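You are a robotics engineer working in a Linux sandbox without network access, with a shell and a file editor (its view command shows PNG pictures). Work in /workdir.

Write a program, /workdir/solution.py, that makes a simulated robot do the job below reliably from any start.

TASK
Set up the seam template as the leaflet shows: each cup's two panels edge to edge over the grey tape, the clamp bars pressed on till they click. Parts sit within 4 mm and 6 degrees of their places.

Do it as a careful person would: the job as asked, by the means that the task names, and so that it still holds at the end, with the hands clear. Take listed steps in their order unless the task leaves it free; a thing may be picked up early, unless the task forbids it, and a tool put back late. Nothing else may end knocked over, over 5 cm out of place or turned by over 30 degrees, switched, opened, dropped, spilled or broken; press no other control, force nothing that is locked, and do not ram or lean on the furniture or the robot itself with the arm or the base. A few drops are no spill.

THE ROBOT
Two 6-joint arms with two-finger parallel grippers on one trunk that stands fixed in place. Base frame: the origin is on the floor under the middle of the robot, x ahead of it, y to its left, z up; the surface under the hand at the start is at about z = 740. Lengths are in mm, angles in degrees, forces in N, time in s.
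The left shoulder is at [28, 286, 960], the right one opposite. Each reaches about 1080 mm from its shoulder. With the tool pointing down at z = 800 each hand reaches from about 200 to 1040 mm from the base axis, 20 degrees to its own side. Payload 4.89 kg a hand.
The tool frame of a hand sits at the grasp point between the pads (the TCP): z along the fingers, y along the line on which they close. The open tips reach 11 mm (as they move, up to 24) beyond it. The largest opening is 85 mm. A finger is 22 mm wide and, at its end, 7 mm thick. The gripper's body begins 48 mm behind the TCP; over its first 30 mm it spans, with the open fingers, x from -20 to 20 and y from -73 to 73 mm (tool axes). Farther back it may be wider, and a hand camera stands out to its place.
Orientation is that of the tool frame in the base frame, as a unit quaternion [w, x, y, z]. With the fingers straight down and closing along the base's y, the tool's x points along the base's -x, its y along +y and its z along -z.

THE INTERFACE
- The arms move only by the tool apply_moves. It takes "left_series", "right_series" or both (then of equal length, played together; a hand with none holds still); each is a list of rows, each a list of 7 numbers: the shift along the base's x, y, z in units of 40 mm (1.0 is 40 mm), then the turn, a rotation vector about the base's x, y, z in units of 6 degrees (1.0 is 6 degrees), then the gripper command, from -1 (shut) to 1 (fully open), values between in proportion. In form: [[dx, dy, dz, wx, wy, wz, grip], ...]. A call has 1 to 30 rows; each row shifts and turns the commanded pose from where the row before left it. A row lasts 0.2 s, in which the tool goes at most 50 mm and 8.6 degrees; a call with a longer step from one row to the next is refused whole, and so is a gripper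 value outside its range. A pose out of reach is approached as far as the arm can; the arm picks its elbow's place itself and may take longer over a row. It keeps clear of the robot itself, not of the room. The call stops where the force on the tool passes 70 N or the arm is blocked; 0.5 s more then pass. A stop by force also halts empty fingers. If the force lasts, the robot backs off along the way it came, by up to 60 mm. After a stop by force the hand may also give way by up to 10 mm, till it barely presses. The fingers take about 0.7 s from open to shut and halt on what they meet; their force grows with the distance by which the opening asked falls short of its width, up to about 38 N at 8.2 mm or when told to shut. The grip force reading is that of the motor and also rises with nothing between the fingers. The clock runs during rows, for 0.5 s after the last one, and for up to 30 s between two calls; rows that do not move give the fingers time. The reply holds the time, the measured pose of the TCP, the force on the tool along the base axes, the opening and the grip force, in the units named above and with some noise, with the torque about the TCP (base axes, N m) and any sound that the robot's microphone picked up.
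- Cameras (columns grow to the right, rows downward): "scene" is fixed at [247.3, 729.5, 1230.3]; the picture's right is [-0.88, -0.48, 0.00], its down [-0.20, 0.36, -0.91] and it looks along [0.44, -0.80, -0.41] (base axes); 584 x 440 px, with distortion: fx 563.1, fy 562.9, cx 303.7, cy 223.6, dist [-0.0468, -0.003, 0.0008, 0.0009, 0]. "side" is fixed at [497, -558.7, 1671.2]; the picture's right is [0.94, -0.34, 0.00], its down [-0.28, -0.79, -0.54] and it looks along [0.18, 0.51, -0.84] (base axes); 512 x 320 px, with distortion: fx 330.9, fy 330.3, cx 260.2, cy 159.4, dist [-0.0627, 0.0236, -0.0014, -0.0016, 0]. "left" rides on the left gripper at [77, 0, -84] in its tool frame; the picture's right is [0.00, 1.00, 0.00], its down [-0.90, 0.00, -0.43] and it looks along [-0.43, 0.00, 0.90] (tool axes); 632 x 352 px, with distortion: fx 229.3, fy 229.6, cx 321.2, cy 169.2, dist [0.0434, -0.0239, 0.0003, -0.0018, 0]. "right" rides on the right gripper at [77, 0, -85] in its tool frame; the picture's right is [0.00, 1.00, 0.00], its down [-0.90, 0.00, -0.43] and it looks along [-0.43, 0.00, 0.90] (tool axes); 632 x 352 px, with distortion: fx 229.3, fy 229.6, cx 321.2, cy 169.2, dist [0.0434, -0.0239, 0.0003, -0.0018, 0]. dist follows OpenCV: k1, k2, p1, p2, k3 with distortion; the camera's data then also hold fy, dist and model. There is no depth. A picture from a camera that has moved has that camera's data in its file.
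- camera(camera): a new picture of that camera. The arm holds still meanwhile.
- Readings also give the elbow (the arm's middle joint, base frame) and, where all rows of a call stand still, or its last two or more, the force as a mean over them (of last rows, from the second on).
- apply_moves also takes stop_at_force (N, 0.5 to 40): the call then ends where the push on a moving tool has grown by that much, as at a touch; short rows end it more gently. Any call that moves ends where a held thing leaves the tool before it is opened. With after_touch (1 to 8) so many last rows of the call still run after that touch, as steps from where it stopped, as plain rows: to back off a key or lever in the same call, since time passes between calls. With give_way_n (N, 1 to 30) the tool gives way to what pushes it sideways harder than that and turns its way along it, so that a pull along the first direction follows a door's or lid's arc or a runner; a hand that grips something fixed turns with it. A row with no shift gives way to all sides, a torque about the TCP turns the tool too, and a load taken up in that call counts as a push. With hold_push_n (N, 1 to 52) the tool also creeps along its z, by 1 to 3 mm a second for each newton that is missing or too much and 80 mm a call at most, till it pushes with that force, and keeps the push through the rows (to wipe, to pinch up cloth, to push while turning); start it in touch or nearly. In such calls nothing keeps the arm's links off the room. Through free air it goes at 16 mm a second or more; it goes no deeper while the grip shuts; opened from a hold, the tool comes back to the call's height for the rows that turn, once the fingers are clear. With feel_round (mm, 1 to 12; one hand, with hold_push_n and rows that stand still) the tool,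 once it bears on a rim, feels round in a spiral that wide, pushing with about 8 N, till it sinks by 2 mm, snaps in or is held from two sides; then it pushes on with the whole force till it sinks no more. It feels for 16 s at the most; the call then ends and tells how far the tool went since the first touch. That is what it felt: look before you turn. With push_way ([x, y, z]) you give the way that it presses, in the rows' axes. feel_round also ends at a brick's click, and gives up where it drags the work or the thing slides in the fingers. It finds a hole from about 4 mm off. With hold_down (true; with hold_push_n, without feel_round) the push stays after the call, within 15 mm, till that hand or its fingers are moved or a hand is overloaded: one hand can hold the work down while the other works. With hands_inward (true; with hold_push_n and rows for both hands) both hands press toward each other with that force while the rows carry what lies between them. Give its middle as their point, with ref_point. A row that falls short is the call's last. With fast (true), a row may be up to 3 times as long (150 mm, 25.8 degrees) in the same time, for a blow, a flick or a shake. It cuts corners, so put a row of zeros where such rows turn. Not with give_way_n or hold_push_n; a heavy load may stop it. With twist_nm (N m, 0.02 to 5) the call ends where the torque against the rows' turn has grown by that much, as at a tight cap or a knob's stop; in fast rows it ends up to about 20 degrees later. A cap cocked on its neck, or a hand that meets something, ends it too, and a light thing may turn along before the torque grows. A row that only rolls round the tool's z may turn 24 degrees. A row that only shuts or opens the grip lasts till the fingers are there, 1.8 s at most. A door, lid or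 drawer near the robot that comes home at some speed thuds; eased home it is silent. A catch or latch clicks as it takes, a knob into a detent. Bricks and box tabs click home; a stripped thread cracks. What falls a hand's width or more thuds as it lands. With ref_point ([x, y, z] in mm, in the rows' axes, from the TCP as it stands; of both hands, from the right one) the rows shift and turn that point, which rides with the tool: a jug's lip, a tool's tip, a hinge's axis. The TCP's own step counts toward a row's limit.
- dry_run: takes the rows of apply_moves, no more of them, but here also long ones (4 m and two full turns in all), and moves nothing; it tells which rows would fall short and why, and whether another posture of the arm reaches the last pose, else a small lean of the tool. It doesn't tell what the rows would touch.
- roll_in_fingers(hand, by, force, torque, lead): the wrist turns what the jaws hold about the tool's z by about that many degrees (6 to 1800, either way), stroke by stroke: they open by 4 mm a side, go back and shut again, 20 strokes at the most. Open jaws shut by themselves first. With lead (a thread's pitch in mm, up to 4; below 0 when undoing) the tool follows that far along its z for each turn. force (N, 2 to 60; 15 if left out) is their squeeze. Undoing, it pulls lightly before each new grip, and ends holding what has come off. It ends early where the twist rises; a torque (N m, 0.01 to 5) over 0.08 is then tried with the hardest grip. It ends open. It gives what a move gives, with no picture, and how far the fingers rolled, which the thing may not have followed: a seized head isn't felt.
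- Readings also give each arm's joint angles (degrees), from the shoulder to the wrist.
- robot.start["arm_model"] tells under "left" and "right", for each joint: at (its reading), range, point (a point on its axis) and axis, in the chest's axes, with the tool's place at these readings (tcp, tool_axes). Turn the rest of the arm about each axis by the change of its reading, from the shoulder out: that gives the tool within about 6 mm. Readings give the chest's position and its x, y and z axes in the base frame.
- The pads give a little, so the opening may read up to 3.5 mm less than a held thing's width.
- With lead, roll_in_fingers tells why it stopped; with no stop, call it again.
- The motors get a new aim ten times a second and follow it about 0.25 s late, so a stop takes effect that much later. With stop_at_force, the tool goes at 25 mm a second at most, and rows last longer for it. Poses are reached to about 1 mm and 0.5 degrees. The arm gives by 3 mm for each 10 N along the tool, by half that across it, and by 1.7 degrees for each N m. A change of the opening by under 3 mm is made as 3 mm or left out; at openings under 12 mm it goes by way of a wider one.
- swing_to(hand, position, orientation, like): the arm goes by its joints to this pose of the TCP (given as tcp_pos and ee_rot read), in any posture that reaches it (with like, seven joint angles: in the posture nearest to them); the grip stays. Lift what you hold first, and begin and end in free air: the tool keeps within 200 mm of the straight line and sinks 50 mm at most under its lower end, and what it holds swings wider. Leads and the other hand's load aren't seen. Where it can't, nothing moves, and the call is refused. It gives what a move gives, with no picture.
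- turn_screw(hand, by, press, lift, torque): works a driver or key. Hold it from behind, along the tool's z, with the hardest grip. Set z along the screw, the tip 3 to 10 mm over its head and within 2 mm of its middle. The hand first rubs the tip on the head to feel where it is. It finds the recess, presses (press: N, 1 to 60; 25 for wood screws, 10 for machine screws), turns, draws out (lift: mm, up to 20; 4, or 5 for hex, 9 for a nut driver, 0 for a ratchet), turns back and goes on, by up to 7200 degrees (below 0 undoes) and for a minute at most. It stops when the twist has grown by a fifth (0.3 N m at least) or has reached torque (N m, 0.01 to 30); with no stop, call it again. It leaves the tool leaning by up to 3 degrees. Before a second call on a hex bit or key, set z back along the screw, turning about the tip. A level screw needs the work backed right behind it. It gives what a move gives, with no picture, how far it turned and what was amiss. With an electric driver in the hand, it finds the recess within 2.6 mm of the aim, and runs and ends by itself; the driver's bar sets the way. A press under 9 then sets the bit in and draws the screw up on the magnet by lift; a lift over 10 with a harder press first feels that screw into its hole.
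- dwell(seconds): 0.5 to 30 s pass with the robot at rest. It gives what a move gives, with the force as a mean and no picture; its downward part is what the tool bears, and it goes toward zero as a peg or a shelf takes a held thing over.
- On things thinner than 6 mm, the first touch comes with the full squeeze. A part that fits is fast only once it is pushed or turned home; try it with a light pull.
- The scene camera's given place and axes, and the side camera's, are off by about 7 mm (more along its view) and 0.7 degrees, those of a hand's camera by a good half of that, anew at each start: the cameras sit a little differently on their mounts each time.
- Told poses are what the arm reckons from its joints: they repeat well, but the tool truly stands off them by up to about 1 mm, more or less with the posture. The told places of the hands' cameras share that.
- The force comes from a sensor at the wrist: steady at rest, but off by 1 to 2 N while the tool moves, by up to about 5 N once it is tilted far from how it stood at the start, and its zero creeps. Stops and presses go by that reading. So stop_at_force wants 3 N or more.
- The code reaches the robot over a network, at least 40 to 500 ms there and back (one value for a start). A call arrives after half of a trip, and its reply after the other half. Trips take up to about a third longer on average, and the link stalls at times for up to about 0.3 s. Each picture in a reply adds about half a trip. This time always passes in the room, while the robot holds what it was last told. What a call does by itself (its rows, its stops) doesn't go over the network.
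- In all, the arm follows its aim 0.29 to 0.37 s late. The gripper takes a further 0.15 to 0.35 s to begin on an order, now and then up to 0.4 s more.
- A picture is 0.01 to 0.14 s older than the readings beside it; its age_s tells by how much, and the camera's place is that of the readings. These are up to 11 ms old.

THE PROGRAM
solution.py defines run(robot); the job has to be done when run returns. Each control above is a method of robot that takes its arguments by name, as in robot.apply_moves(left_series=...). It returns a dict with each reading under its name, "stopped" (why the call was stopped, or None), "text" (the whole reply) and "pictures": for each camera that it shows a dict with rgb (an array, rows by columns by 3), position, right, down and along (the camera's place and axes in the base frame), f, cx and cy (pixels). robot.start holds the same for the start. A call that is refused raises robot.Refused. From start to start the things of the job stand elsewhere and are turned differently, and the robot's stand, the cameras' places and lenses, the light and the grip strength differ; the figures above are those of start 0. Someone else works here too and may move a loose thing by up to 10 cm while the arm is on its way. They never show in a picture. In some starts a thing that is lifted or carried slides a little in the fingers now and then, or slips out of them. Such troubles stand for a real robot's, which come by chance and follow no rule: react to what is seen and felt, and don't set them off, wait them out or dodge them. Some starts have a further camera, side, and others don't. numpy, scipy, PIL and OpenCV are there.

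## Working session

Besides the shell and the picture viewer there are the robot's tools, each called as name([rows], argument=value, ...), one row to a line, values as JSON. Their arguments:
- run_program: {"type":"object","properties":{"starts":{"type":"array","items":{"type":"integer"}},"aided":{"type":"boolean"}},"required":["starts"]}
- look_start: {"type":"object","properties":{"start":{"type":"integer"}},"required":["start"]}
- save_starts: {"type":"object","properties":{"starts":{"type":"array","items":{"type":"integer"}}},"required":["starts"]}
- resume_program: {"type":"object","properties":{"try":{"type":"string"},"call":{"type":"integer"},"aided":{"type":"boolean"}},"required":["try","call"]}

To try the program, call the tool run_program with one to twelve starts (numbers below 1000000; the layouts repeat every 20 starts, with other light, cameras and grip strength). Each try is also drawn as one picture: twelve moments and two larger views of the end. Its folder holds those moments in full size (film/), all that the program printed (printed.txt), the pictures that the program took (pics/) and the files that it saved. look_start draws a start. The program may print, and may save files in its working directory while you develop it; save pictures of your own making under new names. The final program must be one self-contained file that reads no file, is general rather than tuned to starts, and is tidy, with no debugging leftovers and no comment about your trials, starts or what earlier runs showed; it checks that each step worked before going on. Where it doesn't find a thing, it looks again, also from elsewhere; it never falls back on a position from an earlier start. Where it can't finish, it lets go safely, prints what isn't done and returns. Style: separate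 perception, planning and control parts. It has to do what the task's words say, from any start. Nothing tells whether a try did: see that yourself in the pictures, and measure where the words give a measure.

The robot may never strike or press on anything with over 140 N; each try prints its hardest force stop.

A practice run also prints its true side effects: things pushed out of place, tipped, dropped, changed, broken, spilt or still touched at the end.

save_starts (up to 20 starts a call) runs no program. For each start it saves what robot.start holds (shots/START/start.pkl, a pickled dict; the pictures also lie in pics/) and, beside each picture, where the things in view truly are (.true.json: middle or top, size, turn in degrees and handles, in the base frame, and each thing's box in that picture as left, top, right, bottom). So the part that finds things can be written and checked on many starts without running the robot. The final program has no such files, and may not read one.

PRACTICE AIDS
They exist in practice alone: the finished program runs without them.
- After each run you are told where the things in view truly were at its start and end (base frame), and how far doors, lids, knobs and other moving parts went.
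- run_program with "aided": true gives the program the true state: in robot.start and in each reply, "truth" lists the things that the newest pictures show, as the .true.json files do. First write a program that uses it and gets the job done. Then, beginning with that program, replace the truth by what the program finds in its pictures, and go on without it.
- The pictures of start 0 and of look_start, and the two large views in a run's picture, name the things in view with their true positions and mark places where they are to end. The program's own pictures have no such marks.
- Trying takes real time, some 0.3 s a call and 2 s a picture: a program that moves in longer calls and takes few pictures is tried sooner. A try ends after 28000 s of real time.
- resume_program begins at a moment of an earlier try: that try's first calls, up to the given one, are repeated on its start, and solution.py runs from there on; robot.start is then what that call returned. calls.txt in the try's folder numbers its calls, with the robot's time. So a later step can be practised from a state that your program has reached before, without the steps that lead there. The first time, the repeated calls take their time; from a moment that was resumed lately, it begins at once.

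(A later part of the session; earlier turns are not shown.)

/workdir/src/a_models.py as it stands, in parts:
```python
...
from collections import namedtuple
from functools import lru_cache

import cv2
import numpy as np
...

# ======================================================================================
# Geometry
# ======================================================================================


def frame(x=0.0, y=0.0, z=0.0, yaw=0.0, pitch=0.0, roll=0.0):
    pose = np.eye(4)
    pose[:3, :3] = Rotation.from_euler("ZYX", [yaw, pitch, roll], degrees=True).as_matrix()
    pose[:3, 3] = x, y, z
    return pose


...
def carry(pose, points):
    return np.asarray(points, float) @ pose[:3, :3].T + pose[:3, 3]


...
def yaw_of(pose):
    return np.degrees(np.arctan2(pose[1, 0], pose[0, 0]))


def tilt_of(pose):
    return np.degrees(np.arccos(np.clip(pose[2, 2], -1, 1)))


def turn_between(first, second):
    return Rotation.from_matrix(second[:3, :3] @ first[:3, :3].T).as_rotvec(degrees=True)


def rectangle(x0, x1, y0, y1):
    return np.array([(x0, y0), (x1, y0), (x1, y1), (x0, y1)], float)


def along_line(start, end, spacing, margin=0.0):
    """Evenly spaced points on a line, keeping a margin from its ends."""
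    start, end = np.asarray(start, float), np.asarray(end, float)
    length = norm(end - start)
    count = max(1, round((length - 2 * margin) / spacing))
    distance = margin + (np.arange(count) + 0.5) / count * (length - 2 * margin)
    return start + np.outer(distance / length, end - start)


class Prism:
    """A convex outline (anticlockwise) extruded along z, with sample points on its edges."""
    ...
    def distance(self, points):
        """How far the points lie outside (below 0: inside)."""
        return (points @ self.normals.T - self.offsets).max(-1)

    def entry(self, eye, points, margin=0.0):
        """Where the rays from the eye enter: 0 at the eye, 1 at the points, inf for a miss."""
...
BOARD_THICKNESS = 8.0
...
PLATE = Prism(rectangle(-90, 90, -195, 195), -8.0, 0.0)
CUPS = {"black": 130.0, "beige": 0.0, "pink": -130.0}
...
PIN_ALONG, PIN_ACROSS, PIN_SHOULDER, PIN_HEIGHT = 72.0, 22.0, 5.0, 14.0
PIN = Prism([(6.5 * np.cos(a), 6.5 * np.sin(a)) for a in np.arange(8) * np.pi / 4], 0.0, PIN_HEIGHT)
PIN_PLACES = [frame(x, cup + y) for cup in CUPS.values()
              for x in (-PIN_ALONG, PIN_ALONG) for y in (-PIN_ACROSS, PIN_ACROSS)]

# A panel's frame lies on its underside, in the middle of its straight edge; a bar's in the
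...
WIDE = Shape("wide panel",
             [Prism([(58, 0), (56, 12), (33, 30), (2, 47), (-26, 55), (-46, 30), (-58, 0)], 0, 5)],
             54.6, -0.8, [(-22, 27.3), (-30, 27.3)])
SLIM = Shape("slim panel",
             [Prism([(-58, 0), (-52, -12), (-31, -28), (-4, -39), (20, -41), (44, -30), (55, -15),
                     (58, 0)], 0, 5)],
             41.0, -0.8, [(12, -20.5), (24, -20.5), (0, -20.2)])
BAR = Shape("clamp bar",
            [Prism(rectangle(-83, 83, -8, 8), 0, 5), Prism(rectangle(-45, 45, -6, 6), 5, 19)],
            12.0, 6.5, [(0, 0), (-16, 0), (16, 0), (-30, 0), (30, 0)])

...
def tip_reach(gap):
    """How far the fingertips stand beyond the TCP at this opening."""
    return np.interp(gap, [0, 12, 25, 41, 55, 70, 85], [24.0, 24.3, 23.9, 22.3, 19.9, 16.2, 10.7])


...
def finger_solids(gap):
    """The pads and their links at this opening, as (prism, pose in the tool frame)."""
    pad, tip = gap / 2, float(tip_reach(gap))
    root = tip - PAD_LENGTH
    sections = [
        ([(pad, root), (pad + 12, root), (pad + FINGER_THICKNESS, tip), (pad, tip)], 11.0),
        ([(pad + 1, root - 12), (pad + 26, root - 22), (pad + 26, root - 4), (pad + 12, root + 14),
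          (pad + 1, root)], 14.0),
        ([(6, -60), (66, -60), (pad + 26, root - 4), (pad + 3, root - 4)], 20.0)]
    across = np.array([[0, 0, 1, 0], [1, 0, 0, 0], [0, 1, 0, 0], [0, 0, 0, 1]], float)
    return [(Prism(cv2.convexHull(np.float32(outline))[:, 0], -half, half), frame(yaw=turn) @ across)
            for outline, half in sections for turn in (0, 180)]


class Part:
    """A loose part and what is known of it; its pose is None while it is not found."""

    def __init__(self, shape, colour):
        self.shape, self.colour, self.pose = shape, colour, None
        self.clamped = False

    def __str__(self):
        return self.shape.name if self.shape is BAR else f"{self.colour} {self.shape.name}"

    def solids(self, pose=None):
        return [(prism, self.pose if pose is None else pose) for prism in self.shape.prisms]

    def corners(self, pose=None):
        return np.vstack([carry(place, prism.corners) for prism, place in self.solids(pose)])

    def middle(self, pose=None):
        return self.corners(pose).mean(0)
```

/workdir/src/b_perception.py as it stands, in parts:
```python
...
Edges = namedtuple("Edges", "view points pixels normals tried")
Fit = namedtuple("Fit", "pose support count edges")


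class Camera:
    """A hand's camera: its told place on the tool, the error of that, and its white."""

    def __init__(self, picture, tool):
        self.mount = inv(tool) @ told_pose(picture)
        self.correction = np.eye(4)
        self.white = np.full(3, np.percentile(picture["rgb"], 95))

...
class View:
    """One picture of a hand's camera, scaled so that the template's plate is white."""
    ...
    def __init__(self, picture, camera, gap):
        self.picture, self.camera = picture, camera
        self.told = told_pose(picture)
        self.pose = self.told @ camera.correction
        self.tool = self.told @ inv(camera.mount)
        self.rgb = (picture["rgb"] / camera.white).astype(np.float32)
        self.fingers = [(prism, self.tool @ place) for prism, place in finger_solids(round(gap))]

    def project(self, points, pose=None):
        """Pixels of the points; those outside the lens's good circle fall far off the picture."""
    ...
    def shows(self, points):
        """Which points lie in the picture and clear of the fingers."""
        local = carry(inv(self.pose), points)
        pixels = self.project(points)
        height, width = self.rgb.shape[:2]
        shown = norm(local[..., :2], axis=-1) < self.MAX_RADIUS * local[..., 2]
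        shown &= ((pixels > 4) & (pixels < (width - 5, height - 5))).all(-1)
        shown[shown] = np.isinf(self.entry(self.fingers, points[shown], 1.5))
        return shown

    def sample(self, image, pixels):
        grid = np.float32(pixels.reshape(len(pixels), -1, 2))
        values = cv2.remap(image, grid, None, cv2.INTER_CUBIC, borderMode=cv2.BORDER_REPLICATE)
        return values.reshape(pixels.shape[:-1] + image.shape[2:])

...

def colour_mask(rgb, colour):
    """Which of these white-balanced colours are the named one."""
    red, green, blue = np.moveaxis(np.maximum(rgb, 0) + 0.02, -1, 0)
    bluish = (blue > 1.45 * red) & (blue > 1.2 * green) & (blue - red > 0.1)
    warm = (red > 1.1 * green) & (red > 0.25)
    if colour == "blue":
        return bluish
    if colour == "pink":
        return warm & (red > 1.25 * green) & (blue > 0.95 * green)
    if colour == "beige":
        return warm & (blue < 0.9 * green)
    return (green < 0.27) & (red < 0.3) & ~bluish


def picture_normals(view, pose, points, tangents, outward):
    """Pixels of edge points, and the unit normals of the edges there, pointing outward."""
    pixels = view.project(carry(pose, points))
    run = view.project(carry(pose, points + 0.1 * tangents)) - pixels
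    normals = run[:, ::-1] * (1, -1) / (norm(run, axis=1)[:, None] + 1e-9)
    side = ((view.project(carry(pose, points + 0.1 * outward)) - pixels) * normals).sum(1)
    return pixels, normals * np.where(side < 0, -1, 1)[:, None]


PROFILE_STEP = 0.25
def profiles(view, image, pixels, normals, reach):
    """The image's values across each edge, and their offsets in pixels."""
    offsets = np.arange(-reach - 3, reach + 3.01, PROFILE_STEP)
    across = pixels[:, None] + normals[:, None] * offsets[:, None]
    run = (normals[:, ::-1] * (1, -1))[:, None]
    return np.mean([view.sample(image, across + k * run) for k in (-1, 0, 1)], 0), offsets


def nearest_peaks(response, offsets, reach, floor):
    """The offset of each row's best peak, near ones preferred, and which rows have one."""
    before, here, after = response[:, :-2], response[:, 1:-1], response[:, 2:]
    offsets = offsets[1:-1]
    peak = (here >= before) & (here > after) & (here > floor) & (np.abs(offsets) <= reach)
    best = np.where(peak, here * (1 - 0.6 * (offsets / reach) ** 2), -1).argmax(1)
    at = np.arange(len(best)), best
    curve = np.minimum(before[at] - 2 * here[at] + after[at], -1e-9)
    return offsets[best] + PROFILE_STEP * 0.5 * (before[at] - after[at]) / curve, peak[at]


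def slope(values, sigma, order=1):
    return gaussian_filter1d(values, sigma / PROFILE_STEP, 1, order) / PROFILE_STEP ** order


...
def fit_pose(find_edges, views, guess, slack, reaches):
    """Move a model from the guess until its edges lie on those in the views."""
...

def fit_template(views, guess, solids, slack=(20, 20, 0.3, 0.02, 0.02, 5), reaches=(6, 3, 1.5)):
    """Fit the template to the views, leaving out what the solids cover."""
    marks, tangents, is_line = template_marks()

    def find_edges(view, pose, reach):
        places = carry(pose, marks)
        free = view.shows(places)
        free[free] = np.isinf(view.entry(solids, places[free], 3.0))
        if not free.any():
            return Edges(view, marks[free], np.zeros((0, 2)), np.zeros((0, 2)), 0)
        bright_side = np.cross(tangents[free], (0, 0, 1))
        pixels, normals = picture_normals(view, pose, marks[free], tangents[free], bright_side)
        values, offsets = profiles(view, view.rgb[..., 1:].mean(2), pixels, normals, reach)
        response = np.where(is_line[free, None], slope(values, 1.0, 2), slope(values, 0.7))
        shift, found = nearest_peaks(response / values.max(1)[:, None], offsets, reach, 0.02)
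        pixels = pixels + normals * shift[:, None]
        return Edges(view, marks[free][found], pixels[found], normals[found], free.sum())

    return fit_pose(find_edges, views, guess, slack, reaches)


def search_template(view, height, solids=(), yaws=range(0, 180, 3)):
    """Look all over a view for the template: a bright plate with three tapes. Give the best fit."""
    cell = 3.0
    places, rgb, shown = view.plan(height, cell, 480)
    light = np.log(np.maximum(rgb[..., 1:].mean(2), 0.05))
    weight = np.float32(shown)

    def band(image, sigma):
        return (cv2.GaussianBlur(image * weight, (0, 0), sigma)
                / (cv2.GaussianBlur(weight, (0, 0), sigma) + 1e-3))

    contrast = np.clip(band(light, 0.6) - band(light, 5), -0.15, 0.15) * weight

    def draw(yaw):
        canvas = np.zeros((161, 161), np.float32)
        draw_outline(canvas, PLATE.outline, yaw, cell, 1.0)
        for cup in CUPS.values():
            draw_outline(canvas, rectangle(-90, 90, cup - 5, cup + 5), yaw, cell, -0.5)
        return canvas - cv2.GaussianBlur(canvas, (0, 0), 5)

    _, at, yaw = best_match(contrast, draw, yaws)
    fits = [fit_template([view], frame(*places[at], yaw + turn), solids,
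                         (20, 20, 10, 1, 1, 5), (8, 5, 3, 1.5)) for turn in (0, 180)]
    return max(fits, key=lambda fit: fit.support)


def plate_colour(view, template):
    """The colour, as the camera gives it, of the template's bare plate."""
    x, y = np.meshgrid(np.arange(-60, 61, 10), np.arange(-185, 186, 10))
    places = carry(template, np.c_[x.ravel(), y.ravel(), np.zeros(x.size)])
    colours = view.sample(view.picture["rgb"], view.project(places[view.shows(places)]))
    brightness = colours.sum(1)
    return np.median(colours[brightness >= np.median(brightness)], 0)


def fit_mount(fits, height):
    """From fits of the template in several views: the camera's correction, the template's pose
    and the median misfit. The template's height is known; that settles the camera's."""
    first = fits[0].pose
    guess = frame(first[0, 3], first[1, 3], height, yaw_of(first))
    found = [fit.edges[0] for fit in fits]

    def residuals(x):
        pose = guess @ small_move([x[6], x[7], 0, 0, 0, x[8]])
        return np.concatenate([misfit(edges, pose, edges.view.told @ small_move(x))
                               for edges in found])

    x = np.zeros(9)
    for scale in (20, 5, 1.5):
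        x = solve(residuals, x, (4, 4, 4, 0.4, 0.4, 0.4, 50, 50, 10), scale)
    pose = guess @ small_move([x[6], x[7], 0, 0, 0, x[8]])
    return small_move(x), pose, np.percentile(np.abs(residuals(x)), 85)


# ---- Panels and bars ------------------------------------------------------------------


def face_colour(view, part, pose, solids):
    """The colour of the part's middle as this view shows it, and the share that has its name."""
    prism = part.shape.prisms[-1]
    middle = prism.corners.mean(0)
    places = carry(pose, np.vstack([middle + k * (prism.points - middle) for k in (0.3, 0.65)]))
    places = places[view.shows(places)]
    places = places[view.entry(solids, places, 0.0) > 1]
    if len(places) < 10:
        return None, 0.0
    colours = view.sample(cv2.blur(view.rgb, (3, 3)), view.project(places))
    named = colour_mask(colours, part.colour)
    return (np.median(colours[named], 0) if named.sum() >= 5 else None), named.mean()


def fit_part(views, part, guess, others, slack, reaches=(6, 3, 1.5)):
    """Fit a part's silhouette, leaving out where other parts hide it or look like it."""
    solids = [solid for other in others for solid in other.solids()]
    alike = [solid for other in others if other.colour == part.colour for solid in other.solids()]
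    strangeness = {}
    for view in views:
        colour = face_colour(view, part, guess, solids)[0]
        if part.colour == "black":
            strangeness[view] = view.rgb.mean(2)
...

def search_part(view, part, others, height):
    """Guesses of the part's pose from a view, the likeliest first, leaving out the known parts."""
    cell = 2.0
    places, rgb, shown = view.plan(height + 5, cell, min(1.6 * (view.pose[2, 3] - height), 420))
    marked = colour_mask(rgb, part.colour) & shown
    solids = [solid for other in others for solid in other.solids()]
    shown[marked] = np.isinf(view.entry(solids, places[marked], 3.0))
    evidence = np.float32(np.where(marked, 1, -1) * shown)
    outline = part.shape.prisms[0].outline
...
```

```bash
cd /workdir; ls runs/008_start0 runs/006_start0; cat runs/006_start0/printed.txt | cut -c1-260 | head -50; head -5 runs/006_start0/calls.txt; df -h . | tail -1; cat runs/005_start0/pics/033_right.json
```

```text
runs/006_start0:
calls.txt
film
film.png
log.pkl
pics
printed.txt
solution.py

runs/008_start0:
calls.txt
film
film.png
log.pkl
pics
printed.txt
solution.py
 left t 112.5 want None at [784.5, 107.2, 805.0] [0.0, 0.002, 1.0, 0.001] F [0.0, 0.0, -0.2] T [-0.02, 0.0, 0.02] gap 12.1 37.9 stop None []
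 left t 113.7 want None at [785.3, 107.7, 802.9] [0.0, 0.002, 1.0, 0.001] F [-0.1, 0.2, -0.2] T [-0.04, -0.02, 0.01] gap 12.1 37.5 stop None []
z0 left t 114.8 want None at [785.3, 107.5, 801.7] [0.0, 0.002, 1.0, 0.001] F [-0.3, 0.2, -0.4] T [-0.04, -0.03, 0.02] gap 12.1 37.5 stop None []
   TRUE bar wide cup panel [785.0, 113.0, 758.0] -89.0 0 [756.0, 761.0]
   TRUE bar slim cup panel [785.0, 62.0, 758.0] -85.0 0 [756.0, 761.0]
   TRUE bar clamp bar [785.0, 108.0, 780.0] 90.0 0 [771.0, 790.0]
z1 left t 116.4 want None at [785.3, 107.5, 800.9] [0.0, 0.002, 1.0, 0.001] F [-0.2, 0.1, -0.3] T [-0.03, -0.03, 0.0] gap 12.1 37.6 stop None []
z2 left t 117.5 want None at [785.2, 107.5, 799.6] [0.0, 0.002, 1.0, 0.001] F [-0.2, 0.4, -0.1] T [-0.08, -0.04, 0.02] gap 12.1 37.7 stop None []
z3 left t 118.7 want None at [785.2, 107.5, 798.6] [-0.001, 0.001, 1.0, 0.0] F [-0.4, -0.2, 0.0] T [-0.07, 0.0, 0.04] gap 12.1 38.3 stop None []
   TRUE bar wide cup panel [785.0, 113.0, 758.0] -89.0 0 [756.0, 761.0]
   TRUE bar slim cup panel [785.0, 62.0, 758.0] -85.0 0 [756.0, 761.0]
   TRUE bar clamp bar [785.0, 108.0, 777.0] 90.0 0 [767.0, 787.0]
z4 left t 120.2 want None at [785.3, 107.5, 797.8] [0.0, 0.001, 1.0, 0.0] F [-0.2, 0.5, 0.0] T [-0.09, -0.01, 0.01] gap 12.1 37.5 stop None []
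z5 left t 121.4 want None at [785.3, 107.4, 796.5] [0.0, 0.001, 1.0, 0.001] F [-0.4, 0.1, 0.0] T [-0.07, -0.05, 0.03] gap 12.1 37.6 stop None []
z6 left t 122.5 want None at [785.1, 107.3, 795.2] [0.0, 0.002, 1.0, 0.001] F [-0.3, 0.1, 0.1] T [-0.03, -0.01, 0.02] gap 12.1 37.0 stop None []
   TRUE bar wide cup panel [785.0, 113.0, 758.0] -89.0 0 [756.0, 761.0]
   TRUE bar slim cup panel [785.0, 62.0, 758.0] -85.0 0 [756.0, 761.0]
   TRUE bar clamp bar [785.0, 108.0, 774.0] 90.0 0 [764.0, 783.0]
z7 left t 124.0 want None at [785.2, 107.3, 794.5] [0.0, 0.002, 1.0, 0.001] F [0.1, 0.4, 0.0] T [-0.07, 0.03, 0.01] gap 12.1 38.0 stop None []
z8 left t 125.2 want None at [785.2, 107.4, 794.5] [0.0, 0.002, 1.0, 0.001] F [-0.3, 0.5, -0.1] T [-0.08, -0.02, 0.01] gap 12.1 37.9 stop None []
z9 left t 126.3 want None at [785.3, 107.2, 793.3] [0.0, 0.002, 1.0, 0.001] F [-0.3, 0.6, 1.9] T [-0.1, -0.02, 0.0] gap 12.1 37.5 stop None []
   TRUE bar wide cup panel [785.0, 113.0, 758.0] -89.0 0 [756.0, 761.0]
   TRUE bar slim cup panel [785.0, 62.0, 758.0] -85.0 0 [756.0, 761.0]
   TRUE bar clamp bar [785.0, 108.0, 772.0] 90.0 0 [762.0, 782.0]
z10 left t 127.9 want None at [785.4, 107.2, 793.2] [0.0, 0.002, 1.0, 0.001] F [-0.7, 0.6, 4.3] T [-0.07, -0.01, 0.0] gap 12.1 37.5 stop None []
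z11 left t 129.0 want None at [785.4, 107.1, 793.2] [0.0, 0.002, 1.0, 0.001] F [-1.1, 0.7, 6.4] T [-0.06, 0.02, 0.0] gap 12.1 37.7 stop None []
z12 left t 130.2 want None at [785.5, 107.1, 793.2] [0.0, 0.002, 1.0, 0.0] F [-1.0, 0.5, 6.6] T [-0.06, 0.01, 0.0] gap 12.1 38.0 stop None []
   TRUE bar wide cup panel [785.0, 113.0, 758.0] -89.0 0 [756.0, 761.0]
   TRUE bar slim cup panel [785.0, 62.0, 758.0] -85.0 0 [756.0, 761.0]
   TRUE bar clamp bar [785.0, 107.0, 772.0] 90.0 0 [762.0, 781.0]
z13 left t 131.7 want None at [785.5, 107.0, 793.2] [0.0, 0.001, 1.0, 0.001] F [-1.7, 1.1, 8.3] T [-0.1, 0.03, 0.01] gap 12.1 37.5 stop None []
z14 left t 132.8 want None at [785.5, 106.9, 793.1] [0.0, 0.001, 1.0, 0.001] F [-2.2, 1.1, 10.7] T [-0.06, 0.08, 0.01] gap 12.1 38.2 stop None []
z15 left t 134.0 want None at [785.5, 106.9, 793.1] [0.0, 0.001, 1.0, 0.001] F [-3.0, 1.4, 12.6] T [-0.04, 0.05, 0.01] gap 12.1 38.1 stop None []
   TRUE bar wide cup panel [785.0, 113.0, 758.0] -89.0 0 [756.0, 761.0]
   TRUE bar slim cup panel [785.0, 62.0, 758.0] -85.0 0 [756.0, 761.0]
   TRUE bar clamp bar [785.0, 107.0, 772.0] 90.0 0 [762.0, 781.0]
z16 left t 135.5 want None at [785.5, 106.9, 793.0] [0.0, 0.001, 1.0, 0.001] F [-3.4, 1.6, 14.5] T [-0.06, 0.08, 0.0] gap 12.1 37.7 stop None []
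z17 left t 136.7 want None at [785.1, 107.1, 792.6] [0.0, 0.002, 1.0, 0.0] F [-4.5, 2.0, 14.8] T [-0.03, 0.12, 0.0] gap 12.1 37.6 stop None []
   ## ['heard: snap'] ['stopped', 'text', 't', 'heard', 'truth', 'pictures']
z18 left t 137.8 want None at [785.1, 107.1, 792.6] [0.0, 0.002, 1.0, 0.0] F [-4.1, 1.8, 16.2] T [-0.05, 0.11, 0.0] gap 12.1 37.9 stop None []
   TRUE bar wide cup panel [785.0, 113.0, 758.0] -89.0 0 [756.0, 761.0]
   TRUE bar slim cup panel [785.0, 62.0, 758.0] -85.0 0 [756.0, 761.0]
   TRUE bar clamp bar [785.0, 107.0, 771.0] 90.0 0 [761.0, 780.0]
   TRUE bar wide cup panel [785.0, 113.0, 758.0] -89.0 0 [756.0, 761.0]
   TRUE bar slim cup panel [785.0, 62.0, 758.0] -85.0 0 [756.0, 761.0]
   TRUE bar clamp bar [785.0, 107.0, 771.0] 90.0 0 [761.0, 780.0]
up0 left t 139.7 want None at [785.1, 107.1, 792.6] [0.0, 0.002, 1.0, 0.0] F [-3.5, 1.4, 14.4] T [-0.01, 0.08, 0.0] gap 12.1 37.5 stop None []
up1 left t 140.9 want None at [785.2, 107.1, 792.6] [0.0, 0.002, 1.0, 0.0] F [-3.0, 1.4, 12.1] T [-0.06, 0.06, 0.0] gap 12.1 37.7 stop None []
up2 left t 142.0 want None at [785.2, 107.1, 792.6] [0.0, 0.002, 1.0, 0.0] F [-1.9, 1.3, 8.7] T [-0.07, 0.02, 0.0] gap 12.1 37.8 stop None []
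up3 left t 143.2 want None at [785.2, 107.1, 792.6] [0.0, 0.002, 1.0, 0.0] F [-1.4, 0.6, 6.5] T [-0.04, 0.0, 0.0] gap 12.1 37.4 stop None []
1 3.1 s apply_moves
2 4.2 s apply_moves
3 5.3 s apply_moves
4 6.5 s apply_moves
5 7.6 s apply_moves
/dev/vda        252G  1.6G   80G   2% /
{"position": [717.4, 54.1, 894.3], "right": [-0.0009, 1.0, 0.0017], "down": [0.8999, 0.0001, 0.4362], "along": [0.4362, 0.002, -0.8999], "f": 229.3, "cx": 321.2, "cy": 169.2, "fy": 229.6, "dist": [0.0434, -0.0239, 0.0003, -0.0018, 0], "model": "radial", "age_s": 0.031}
```

```bash
cd /workdir; cp src/a_models.py tmp/a_old.py; cp src/b_perception.py tmp/b_old.py
python - <<'E'
import re
a=open('src/a_models.py').read()
a=a.replace('''    count = max(1, round((length - 2 * margin) / spacing))
''','''    count = max(0, round((length - 2 * margin) / spacing))
''')
a=a.replace('''def rectangle(x0, x1, y0, y1):''','''def is_near(first, second, distance, angle):
    return (norm(first[:3, 3] - second[:3, 3]) <= distance
            and norm(turn_between(first, second)) <= angle)


def rectangle(x0, x1, y0, y1):''')
a=a.replace('''            12.0, 6.5, [(0, 0), (-16, 0), (16, 0), (-30, 0), (30, 0)])''','''            12.0, 9.5, [(0, 0), (-12, 0), (12, 0)])''')
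a=a.replace("54.6, -0.8, [(-22","54.6, 0.0, [(-22").replace("41.0, -0.8, [(12","41.0, 0.0, [(12")
a=a.replace('''        ([(6, -60), (66, -60), (pad + 26, root - 4), (pad + 3, root - 4)], 20.0)]''','''        ([(7, -60), (58, -60), (pad + 24, root - 14), (pad + 4, root - 8)], 17.0)]''')
a=a.replace('''

# ======================================================================================
# The shapes of the things''','''

def corners_of(solids):
    """The corners of solids, each given as a prism and its pose."""
    return np.vstack([carry(pose, prism.corners) for prism, pose in solids])


def clearance(first, second):
    """The distance between two groups of solids (below 0: they overlap)."""
    least = np.inf
    for prism, pose in first:
        for other, other_pose in second:
            between = inv(other_pose) @ pose
            least = min(least, other.distance(carry(between, prism.points)).min(),
                        prism.distance(carry(inv(between), other.points)).min())
    return least


# ======================================================================================
# The shapes of the things''')
a=a.replace('''class Part:''','''def fingers_at(tool, gap):
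    return [(prism, tool @ place) for prism, place in finger_solids(round(gap))]


class Part:''')
a=a.replace('''        return np.vstack([carry(place, prism.corners) for prism, place in self.solids(pose)])
''','''        return corners_of(self.solids(pose))
''')
open('src/a_models.py','w').write(a.rstrip()+'\n\n\n')

b=open('src/b_perception.py').read()
b=b.replace('''        self.fingers = [(prism, self.tool @ place) for prism, place in finger_solids(round(gap))]
''','''        self.gap, self.fingers = gap, fingers_at(self.tool, gap)
''')
b=b.replace("points[shown], 1.5))","points[shown], 0.7))")
i=b.index('def colour_mask'); j=b.index('def picture_normals')
b=b[:i]+b[j:]
i=b.index('def plate_colour'); j=b.index('def fit_mount')
b=b[:i]+'''def refind_template(view, guess, solids, slack):
    """Fit the template at the guess, else near it, else wherever the view shows it."""
    for x, y in sorted(product((0, -9, 9), repeat=2), key=norm):
        fit = fit_template([view], guess @ frame(x, y), solids, slack, (8, 5, 3, 1.5))
        if fit.count < FEWEST_MARKS:
            return None
        if fit.support >= GOOD_FIT:
            return fit
    fit = search_template(view, guess[2, 3], solids)
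    fit = fit_template([view], frame(*fit.pose[:2, 3], guess[2, 3], yaw_of(fit.pose)), solids, slack)
    return fit if fit.support >= GOOD_FIT and fit.count >= 2 * FEWEST_MARKS else None


def plate_colour(fits):
    """The colour, as the camera gives it, of the bare plate in these fits of the template."""
    x, y = np.meshgrid(np.arange(-60, 61, 10), np.arange(-185, 186, 10))
    colours = []
    for fit in fits:
        view = fit.edges[0].view
        places = carry(fit.pose, np.c_[x.ravel(), y.ravel(), np.zeros(x.size)])
        colours.append(view.sample(view.picture["rgb"], view.project(places[view.shows(places)])))
    colours = np.vstack(colours).astype(float)
    brightness = colours.mean(1)
    plain = brightness >= np.percentile(brightness, 25)
    tinted = plain & (colours.max(1) <= max(250, np.percentile(colours[plain].max(1), 10)))
    return np.median((colours / brightness[:, None])[tinted], 0) * np.median(brightness[plain])


'''+b[j:]
i=b.index('def face_colour'); j=b.index('def search_part')
b=b[:i]+'''# For each colour: a mix of red, green and blue that falls at a part's edge, the least that it
# is inside the edge, the most that it is outside, and whether the sides look like the top.
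EdgeRule = namedtuple("EdgeRule", "mix inside outside with_sides")
EDGE_RULES = {"black": EdgeRule((-1 / 3, -1 / 3, -1 / 3), -0.28, 0.0, True),
              "beige": EdgeRule((1, 0, -1), 0.14, 1.0, False),
              "pink": EdgeRule((1, -1, 0), 0.13, 1.0, False),
              "blue": EdgeRule((-0.5, -0.5, 1), 0.06, 0.07, True)}


def colour_mask(rgb, colour):
    """Which of these white-balanced colours are the named one."""
    red, green, blue = np.moveaxis(np.maximum(rgb, 0) + 0.02, -1, 0)
    if colour == "blue":
        return (blue > 1.45 * red) & (blue > 1.2 * green) & (blue > red + 0.1)
    if colour == "pink":
        return (red > 0.3) & (red > 1.22 * green) & (blue > 0.94 * green)
    if colour == "beige":
        return (red > 0.3) & (red > 1.06 * green) & (blue < 0.9 * green)
    return (green < 0.32) & (2 * green < red + blue + 0.012) & (np.abs(blue - red) < 0.07)


def face_shares(view, part, pose, solids):
    """The share of the part's top that the view shows, and the share of that with its colour."""
    prism = part.shape.prisms[-1]
    middle = prism.corners.mean(0)
    places = carry(pose, np.vstack([middle + k * (prism.points - middle) for k in (0.3, 0.65)]))
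    seen = view.shows(places) & (view.entry(solids, places, 0.0) > 1)
    if not seen.any():
        return 0.0, 0.0
    colours = view.sample(cv2.blur(view.rgb, (3, 3)), view.project(places[seen]))
    return seen.mean(), colour_mask(colours, part.colour).mean()


@lru_cache(maxsize=None)
def top_face(prism):
    return Prism(prism.outline, prism.top - 0.1, prism.top)


def silhouette(prisms, eye):
    """The edge points that bound these prisms as seen from the eye: places, tangents, outward."""
    rims = []
    for prism in prisms:
        rim = prism.rim(eye)
        outer = np.ones(len(rim[0]), bool)
        for other in prisms:
            if other is not prism:
                outer &= np.isinf(other.entry(eye, rim[0], 0.2))
        rims.append([column[outer] for column in rim])
    return [np.vstack(column) for column in zip(*rims)]


def fit_part(views, part, guess, others, slack, reaches=(6, 3, 1.5)):
    """Fit a part's outline, leaving out where other parts hide it or look like it."""
    rule = EDGE_RULES[part.colour]
    prisms = part.shape.prisms if rule.with_sides else [top_face(part.shape.prisms[0])]
    solids = [solid for other in others for solid in other.solids()]
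    alike = [solid for other in others if other.colour == part.colour for solid in other.solids()]
    images = {view: view.rgb @ np.float32(rule.mix) for view in views}

    def find_edges(view, pose, reach):
        points, tangents, outward = silhouette(prisms, carry(inv(pose), view.pose[:3, 3]))
        places = carry(pose, points)
        free = view.shows(places) & (view.entry(solids, places, 0.0) > 0.995)
        free &= np.isinf(view.entry(alike, places, 2.0))
        if not free.any():
            return Edges(view, points[free], np.zeros((0, 2)), np.zeros((0, 2)), 0)
        pixels, normals = picture_normals(view, pose, points[free], tangents[free], outward[free])
        values, offsets = profiles(view, images[view], pixels, normals, reach)
        level, aside = slope(values, 0.7, 0), round(2.5 / PROFILE_STEP)
        likely = (np.roll(level, aside, 1) > rule.inside) & (np.roll(level, -aside, 1) < rule.outside)
        shift, found = nearest_peaks(-slope(values, 0.7), likely, offsets, reach, 0.015)
        pixels = pixels + normals * shift[:, None]
        return Edges(view, points[free][found], pixels[found], normals[found], free.sum())

    fit = fit_pose(find_edges, views, guess, slack, reaches)
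    if fit.count < 25 or face_shares(views[0], part, fit.pose, solids)[1] < 0.6:
        return fit._replace(support=0.0)
    return fit


'''+b[j:]
b=b.replace('''def nearest_peaks(response, offsets, reach, floor):
    """The offset of each row's best peak, near ones preferred, and which rows have one."""''','''def nearest_peaks(response, allowed, offsets, reach, floor):
    """The offset of each row's best allowed peak, near ones preferred, and which rows have one."""''')
b=b.replace('''    peak = (here >= before) & (here > after) & (here > floor) & (np.abs(offsets) <= reach)
''','''    peak = (here >= before) & (here > after) & (here > floor) & (np.abs(offsets) <= reach)
    peak &= np.broadcast_to(allowed, response.shape)[:, 1:-1]
''')
b=b.replace("nearest_peaks(response / values.max(1)[:, None], offsets, reach, 0.02)","nearest_peaks(response / values.max(1)[:, None], True, offsets, reach, 0.02)")
b=b.replace('''Fit = namedtuple("Fit", "pose support count edges")
''','''Fit = namedtuple("Fit", "pose support count edges")

GOOD_FIT = 0.75
FEWEST_MARKS = 60

# How far a fit may take a pose: along x, y and z, then about them.
ON_A_LEVEL = (20, 20, 0.02, 0.01, 0.01, 10)
ANYHOW = (20, 20, 6, 4, 4, 10)
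IN_THE_FINGERS = (8, 1, 1.5, 0.3, 2, 1.5)
''')
b=b.replace("slack=(20, 20, 0.3, 0.02, 0.02, 5), reaches=(6, 3, 1.5)","slack, reaches=(6, 3, 1.5)")
b=b.replace('''solids,
                         (20, 20, 10, 1, 1, 5), (8, 5, 3, 1.5)) for turn in (0, 180)]''','''solids, ANYHOW, (8, 5, 3, 1.5))
            for turn in (0, 180)]''')
b=b.replace('''# ---- Panels and bars ------------------------------------------------------------------


#''','''# ---- Panels and bars ------------------------------------------------------------------

#''')
b=b.rstrip()+'''


# ---- The scene ------------------------------------------------------------------------


class Scene:
    """What is known of the template and the loose parts, brought up to date by each view."""

    def __init__(self):
        self.template = None
        self.pairs = {colour: (Part(WIDE, colour), Part(SLIM, colour)) for colour in CUPS}
        self.bars = [Part(BAR, "blue") for _ in SEATS]
        self.parts = [panel for pair in self.pairs.values() for panel in pair] + self.bars

    def others(self, part=None):
        return [other for other in self.parts if other.pose is not None and other is not part]

    def on_template(self, part):
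        """The part's pose in the template's frame."""
        return inv(self.template) @ part.pose

    def update(self, view, held=None):
        self.track_template(view, held)
        doubtful = {part: part.pose for part in self.others(held) if not self.track(view, part)}
        for part in doubtful:
            part.pose = None
        fruitless = set()
        for part in self.parts:
            kind = part.shape.name, part.colour
            if part.pose is None and kind not in fruitless and not self.search(view, part):
                fruitless.add(kind)
        for part, pose in doubtful.items():
            if part.pose is None and self.shares(view, part, pose)[1] > 0.7:
                part.pose = pose

    def shares(self, view, part, pose):
        return face_shares(view, part, pose, [s for p in self.others(part) for s in p.solids()])

    def track_template(self, view, held):
        """Refit the template; what lies on it goes along."""
        solids = [solid for part in self.others() for solid in part.solids()]
        fit = refind_template(view, self.template, solids, ON_A_LEVEL)
        if fit is None:
            return
        pose = frame(*fit.pose[:2, 3], self.template[2, 3], yaw_of(fit.pose))
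        for part in self.others(held):
            if PLATE.distance(carry(inv(self.template), part.middle()) * (1, 1, 0)) <= 0:
                part.pose = pose @ self.on_template(part)
        self.template = pose

    def track(self, view, part):
        """Follow a part that has shifted a little. False if the view speaks against its place."""
        if part.clamped or self.shares(view, part, part.pose)[0] < 0.65:
            return True
        fit = fit_part([view], part, part.pose, self.others(part), ON_A_LEVEL)
        if fit.support >= GOOD_FIT and not is_near(fit.pose, part.pose, 2.5, 2.5):
            part.pose = fit.pose
        return fit.support >= GOOD_FIT

    def search(self, view, part):
        height = self.template[2, 3] - (BOARD_THICKNESS if part.shape is BAR else 0)
        for guess in search_part(view, part, self.others(), height):
            fit = self.locate([view], part, guess)
            if fit.support >= GOOD_FIT and view.shows(part.corners(fit.pose)).mean() >= 0.7:
                part.pose = fit.pose
                return True
        return False

    def locate(self, views, part, guess):
        """Fit a part: level on one of the known surfaces, unless it fits much better otherwise."""
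        others = self.others(part)
        free = fit_part(views, part, guess, others, ANYHOW, (9, 6, 4, 2.5, 1.5))
        levels = self.template[2, 3] + np.array([-2 * BOARD_THICKNESS, -BOARD_THICKNESS, 0,
                                                 PIN_SHOULDER])
        fits = [fit_part(views, part, frame(*free.pose[:2, 3], level, yaw_of(free.pose)), others,
                         ON_A_LEVEL) for level in levels if abs(level - free.pose[2, 3]) < 5]
        level = max(fits, key=lambda fit: fit.support, default=free)
        return level if level.support >= free.support - 0.08 else free

    def locate_held(self, view, part):
        """Fit a part in the fingers, where it may have slid or swung; None if it isn't there."""
        for slide, swing in sorted(product((0, -8, 8), (0, -9, 9, -18, 18)), key=norm):
            pivot = view.tool @ frame(z=tip_reach(view.gap) - 3)
            guess = pivot @ frame(x=slide, pitch=swing) @ inv(pivot) @ part.pose
            fit = fit_part([view], part, guess, self.others(part), IN_THE_FINGERS, (8, 5, 3, 1.5))
            if fit.support >= GOOD_FIT:
                return fit.pose
        return None


'''
open('src/b_perception.py','w').write(b)
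a=open('src/a_models.py').read()
a=a.replace("from functools import lru_cache\n","from functools import lru_cache\nfrom itertools import product\n")
a=a.replace('''PIN_PLACES = [frame(x, cup + y) for cup in CUPS.values()
              for x in (-PIN_ALONG, PIN_ALONG) for y in (-PIN_ACROSS, PIN_ACROSS)]
''','''SEATS = [(colour, frame(0, cup + y, PIN_SHOULDER))
         for colour, cup in CUPS.items() for y in (PIN_ACROSS, -PIN_ACROSS)]
PIN_PLACES = [frame(x, seat[1, 3]) for _, seat in SEATS for x in (-PIN_ALONG, PIN_ALONG)]
''')
open('src/a_models.py','w').write(a)
E
cat src/a_models.py src/b_perception.py > perc.py
cat > t2.py <<'E'
from perc import *
import pickle,time
cams=pickle.load(open('tmp/cams0.pkl','rb'))
L=pickle.load(open('runs/003_start0/log.pkl','rb'))
gaps=[85,85,0]+[85]*8
def centre(part,pose):
    o=part.shape.prisms[0].outline; c=(o.min(0)+o.max(0))/2
    return carry(pose,[[*c,0]])[0]
ims=[]
for (t,c,o),g in list(zip(L,gaps))[:7]:
    v=View(o['pictures'][c],cams[c],g)
    sc=Scene(); sc.template=frame(785,-45,756); t0=time.time(); sc.update(v)
    im=cv2.resize(o['pictures'][c]['rgb'][:,:,::-1],None,fx=1.5,fy=1.5,interpolation=cv2.INTER_CUBIC)
    print('---',t,round(time.time()-t0,2),np.round(sc.template[:3,3],1),round(yaw_of(sc.template),2))
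    for p in sc.others():
            f=sc.locate([v],p,p.pose); fr=fit_part([v],p,f.pose,sc.others(p),ANYHOW)
            cc=centre(p,f.pose); T=min(o['truth'],key=lambda t:np.hypot(*(cc[:2]-t['centre'][:2])))
            print(p,np.round(cc,1),round(yaw_of(f.pose),1),round(tilt_of(f.pose),1),'sup',round(f.support,2),f.count,'free',np.round(centre(p,fr.pose),1),round(tilt_of(fr.pose),1),round(fr.support,2),'|',np.round(cc[:2]-T['centre'][:2],1),T['yaw'])
            for e in f.edges:
                for q in e.pixels: cv2.circle(im,tuple(np.int32((q+.5)*1.5)),1,(0,255,0) if f.support>.7 else (0,0,255),-1)
    ims.append(im)
cv2.imwrite('tmp/a.png',np.vstack([np.hstack(ims[i:i+2]) for i in (0,3,5)]))
E
python t2.py
```

```text
--- a 3.36 [785.6 -45.2 756. ] 0.06
black wide panel [795.3 224.9 756. ] -0.0 0.0 sup 1.0 99 free [795.6 225.2 755.3] 1.2 1.0 | [ 0.3 -0.1] -90.0
beige wide panel [795.1 325.  756. ] 0.0 0.0 sup 1.0 109 free [795.1 324.9 756. ] 0.2 1.0 | [ 0.1 -0. ] -90.0
clamp bar [662.5  59.7 748. ] 90.1 0.0 sup 1.0 146 free [662.5  59.7 748.9] 2.3 1.0 | [ 0.5 -0.3] 0.0
--- b 0.9 [785.7 -45.2 756. ] 0.02
black wide panel [796.  226.7 754.3] -0.1 0.6 sup 1.0 111 free [796.  226.7 754.3] 0.6 1.0 | [1.  1.7] -90.0
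--- b 0.94 [785.6 -44.7 756. ] 0.02
black wide panel [795.9 227.  754. ] -0.2 0.5 sup 1.0 111 free [795.9 227.  754. ] 0.5 1.0 | [0.9 2. ] -90.0
--- c 1.61 [785.4 -45.1 756. ] 0.09
clamp bar [658.6  60.7 744.7] 88.7 5.7 sup 0.94 142 free [658.6  60.7 744.7] 5.7 0.94 | [-3.4  0.7] 0.0
clamp bar [613.8  61.5 743.2] 87.6 6.1 sup 0.96 133 free [613.8  61.4 743.2] 6.1 0.97 | [-6.2  1.5] 0.0
--- d 1.05 [785.4 -45.1 756. ] 0.0
clamp bar [612.5  58.5 741.5] 89.9 5.6 sup 0.93 133 free [612.5  58.5 741.5] 5.6 0.93 | [-7.5 -1.5] 0.0
--- e 0.7 [785.1 -45.  756. ] -0.08
black wide panel [795.2 225.  756. ] 0.1 0.0 sup 0.99 111 free [795.3 224.9 755.2] 2.3 1.0 | [ 0.2 -0. ] -90.0
beige wide panel [795.2 325.  756. ] -0.1 0.0 sup 1.0 92 free [795.1 324.5 756.4] 1.0 1.0 | [0.2 0. ] -90.0
--- f 1.82 [785.6 -45.1 756. ] 0.05
clamp bar [619.2  59.8 745.8] 90.6 4.3 sup 0.99 142 free [619.2  59.8 745.9] 4.3 0.99 | [-0.8 -0.2] 0.0
clamp bar [662.4  59.8 748. ] 90.0 0.0 sup 0.88 144 free [662.3  59.8 748.2] 1.1 0.88 | [ 0.4 -0.2] 0.0
clamp bar [538.2 101.  736.8] 87.1 5.1 sup 0.97 125 free [538.2 101.  736.8] 5.1 0.96 | [-2.8 -1. ] 176.0
```

```bash
cd /workdir; cat > t4.py <<'E'
from perc import *
import pickle,time
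cams=pickle.load(open('tmp/cams0.pkl','rb'))
L=pickle.load(open('runs/003_start0/log.pkl','rb'))
def show(i,part,pose,Z=5):
    t,c,o=L[i]; v=View(o['pictures'][c],cams[c],85)
    im=cv2.resize((np.clip(v.rgb,0,1.2)**.7*220).astype(np.uint8)[:,:,::-1],None,fx=Z,fy=Z,interpolation=cv2.INTER_CUBIC)
    f=fit_part([v],part,pose,[],(1e-3,)*6,(3,))
    pts=np.vstack([p.points for p in part.shape.prisms]); px=v.project(carry(pose,pts))
    for q in px: cv2.circle(im,tuple(np.int32((q+.5)*Z)),1,(255,255,255),-1)
    for q in f.edges[0].pixels: cv2.circle(im,tuple(np.int32((q+.5)*Z)),2,(0,0,255),-1)
    a=np.maximum(np.int32((px.min(0)-8)*Z),0); b=np.int32((px.max(0)+8)*Z)
    return im[a[1]:b[1],a[0]:b[0]]
ims=[show(4,Part(BAR,'blue'),frame(662,60,748,90)),show(6,Part(BAR,'blue'),frame(662,60,748,90)),show(6,Part(BAR,'blue'),frame(620,60,748,90)),show(1,Part(WIDE,'black'),frame(795,197.5,756))]
H=max(i.shape[0] for i in ims); cv2.imwrite('tmp/a.png',np.hstack([np.pad(i,((0,H-i.shape[0]),(0,0),(0,0))) for i in ims]))
E
python t4.py
```

```text
(no output)
```

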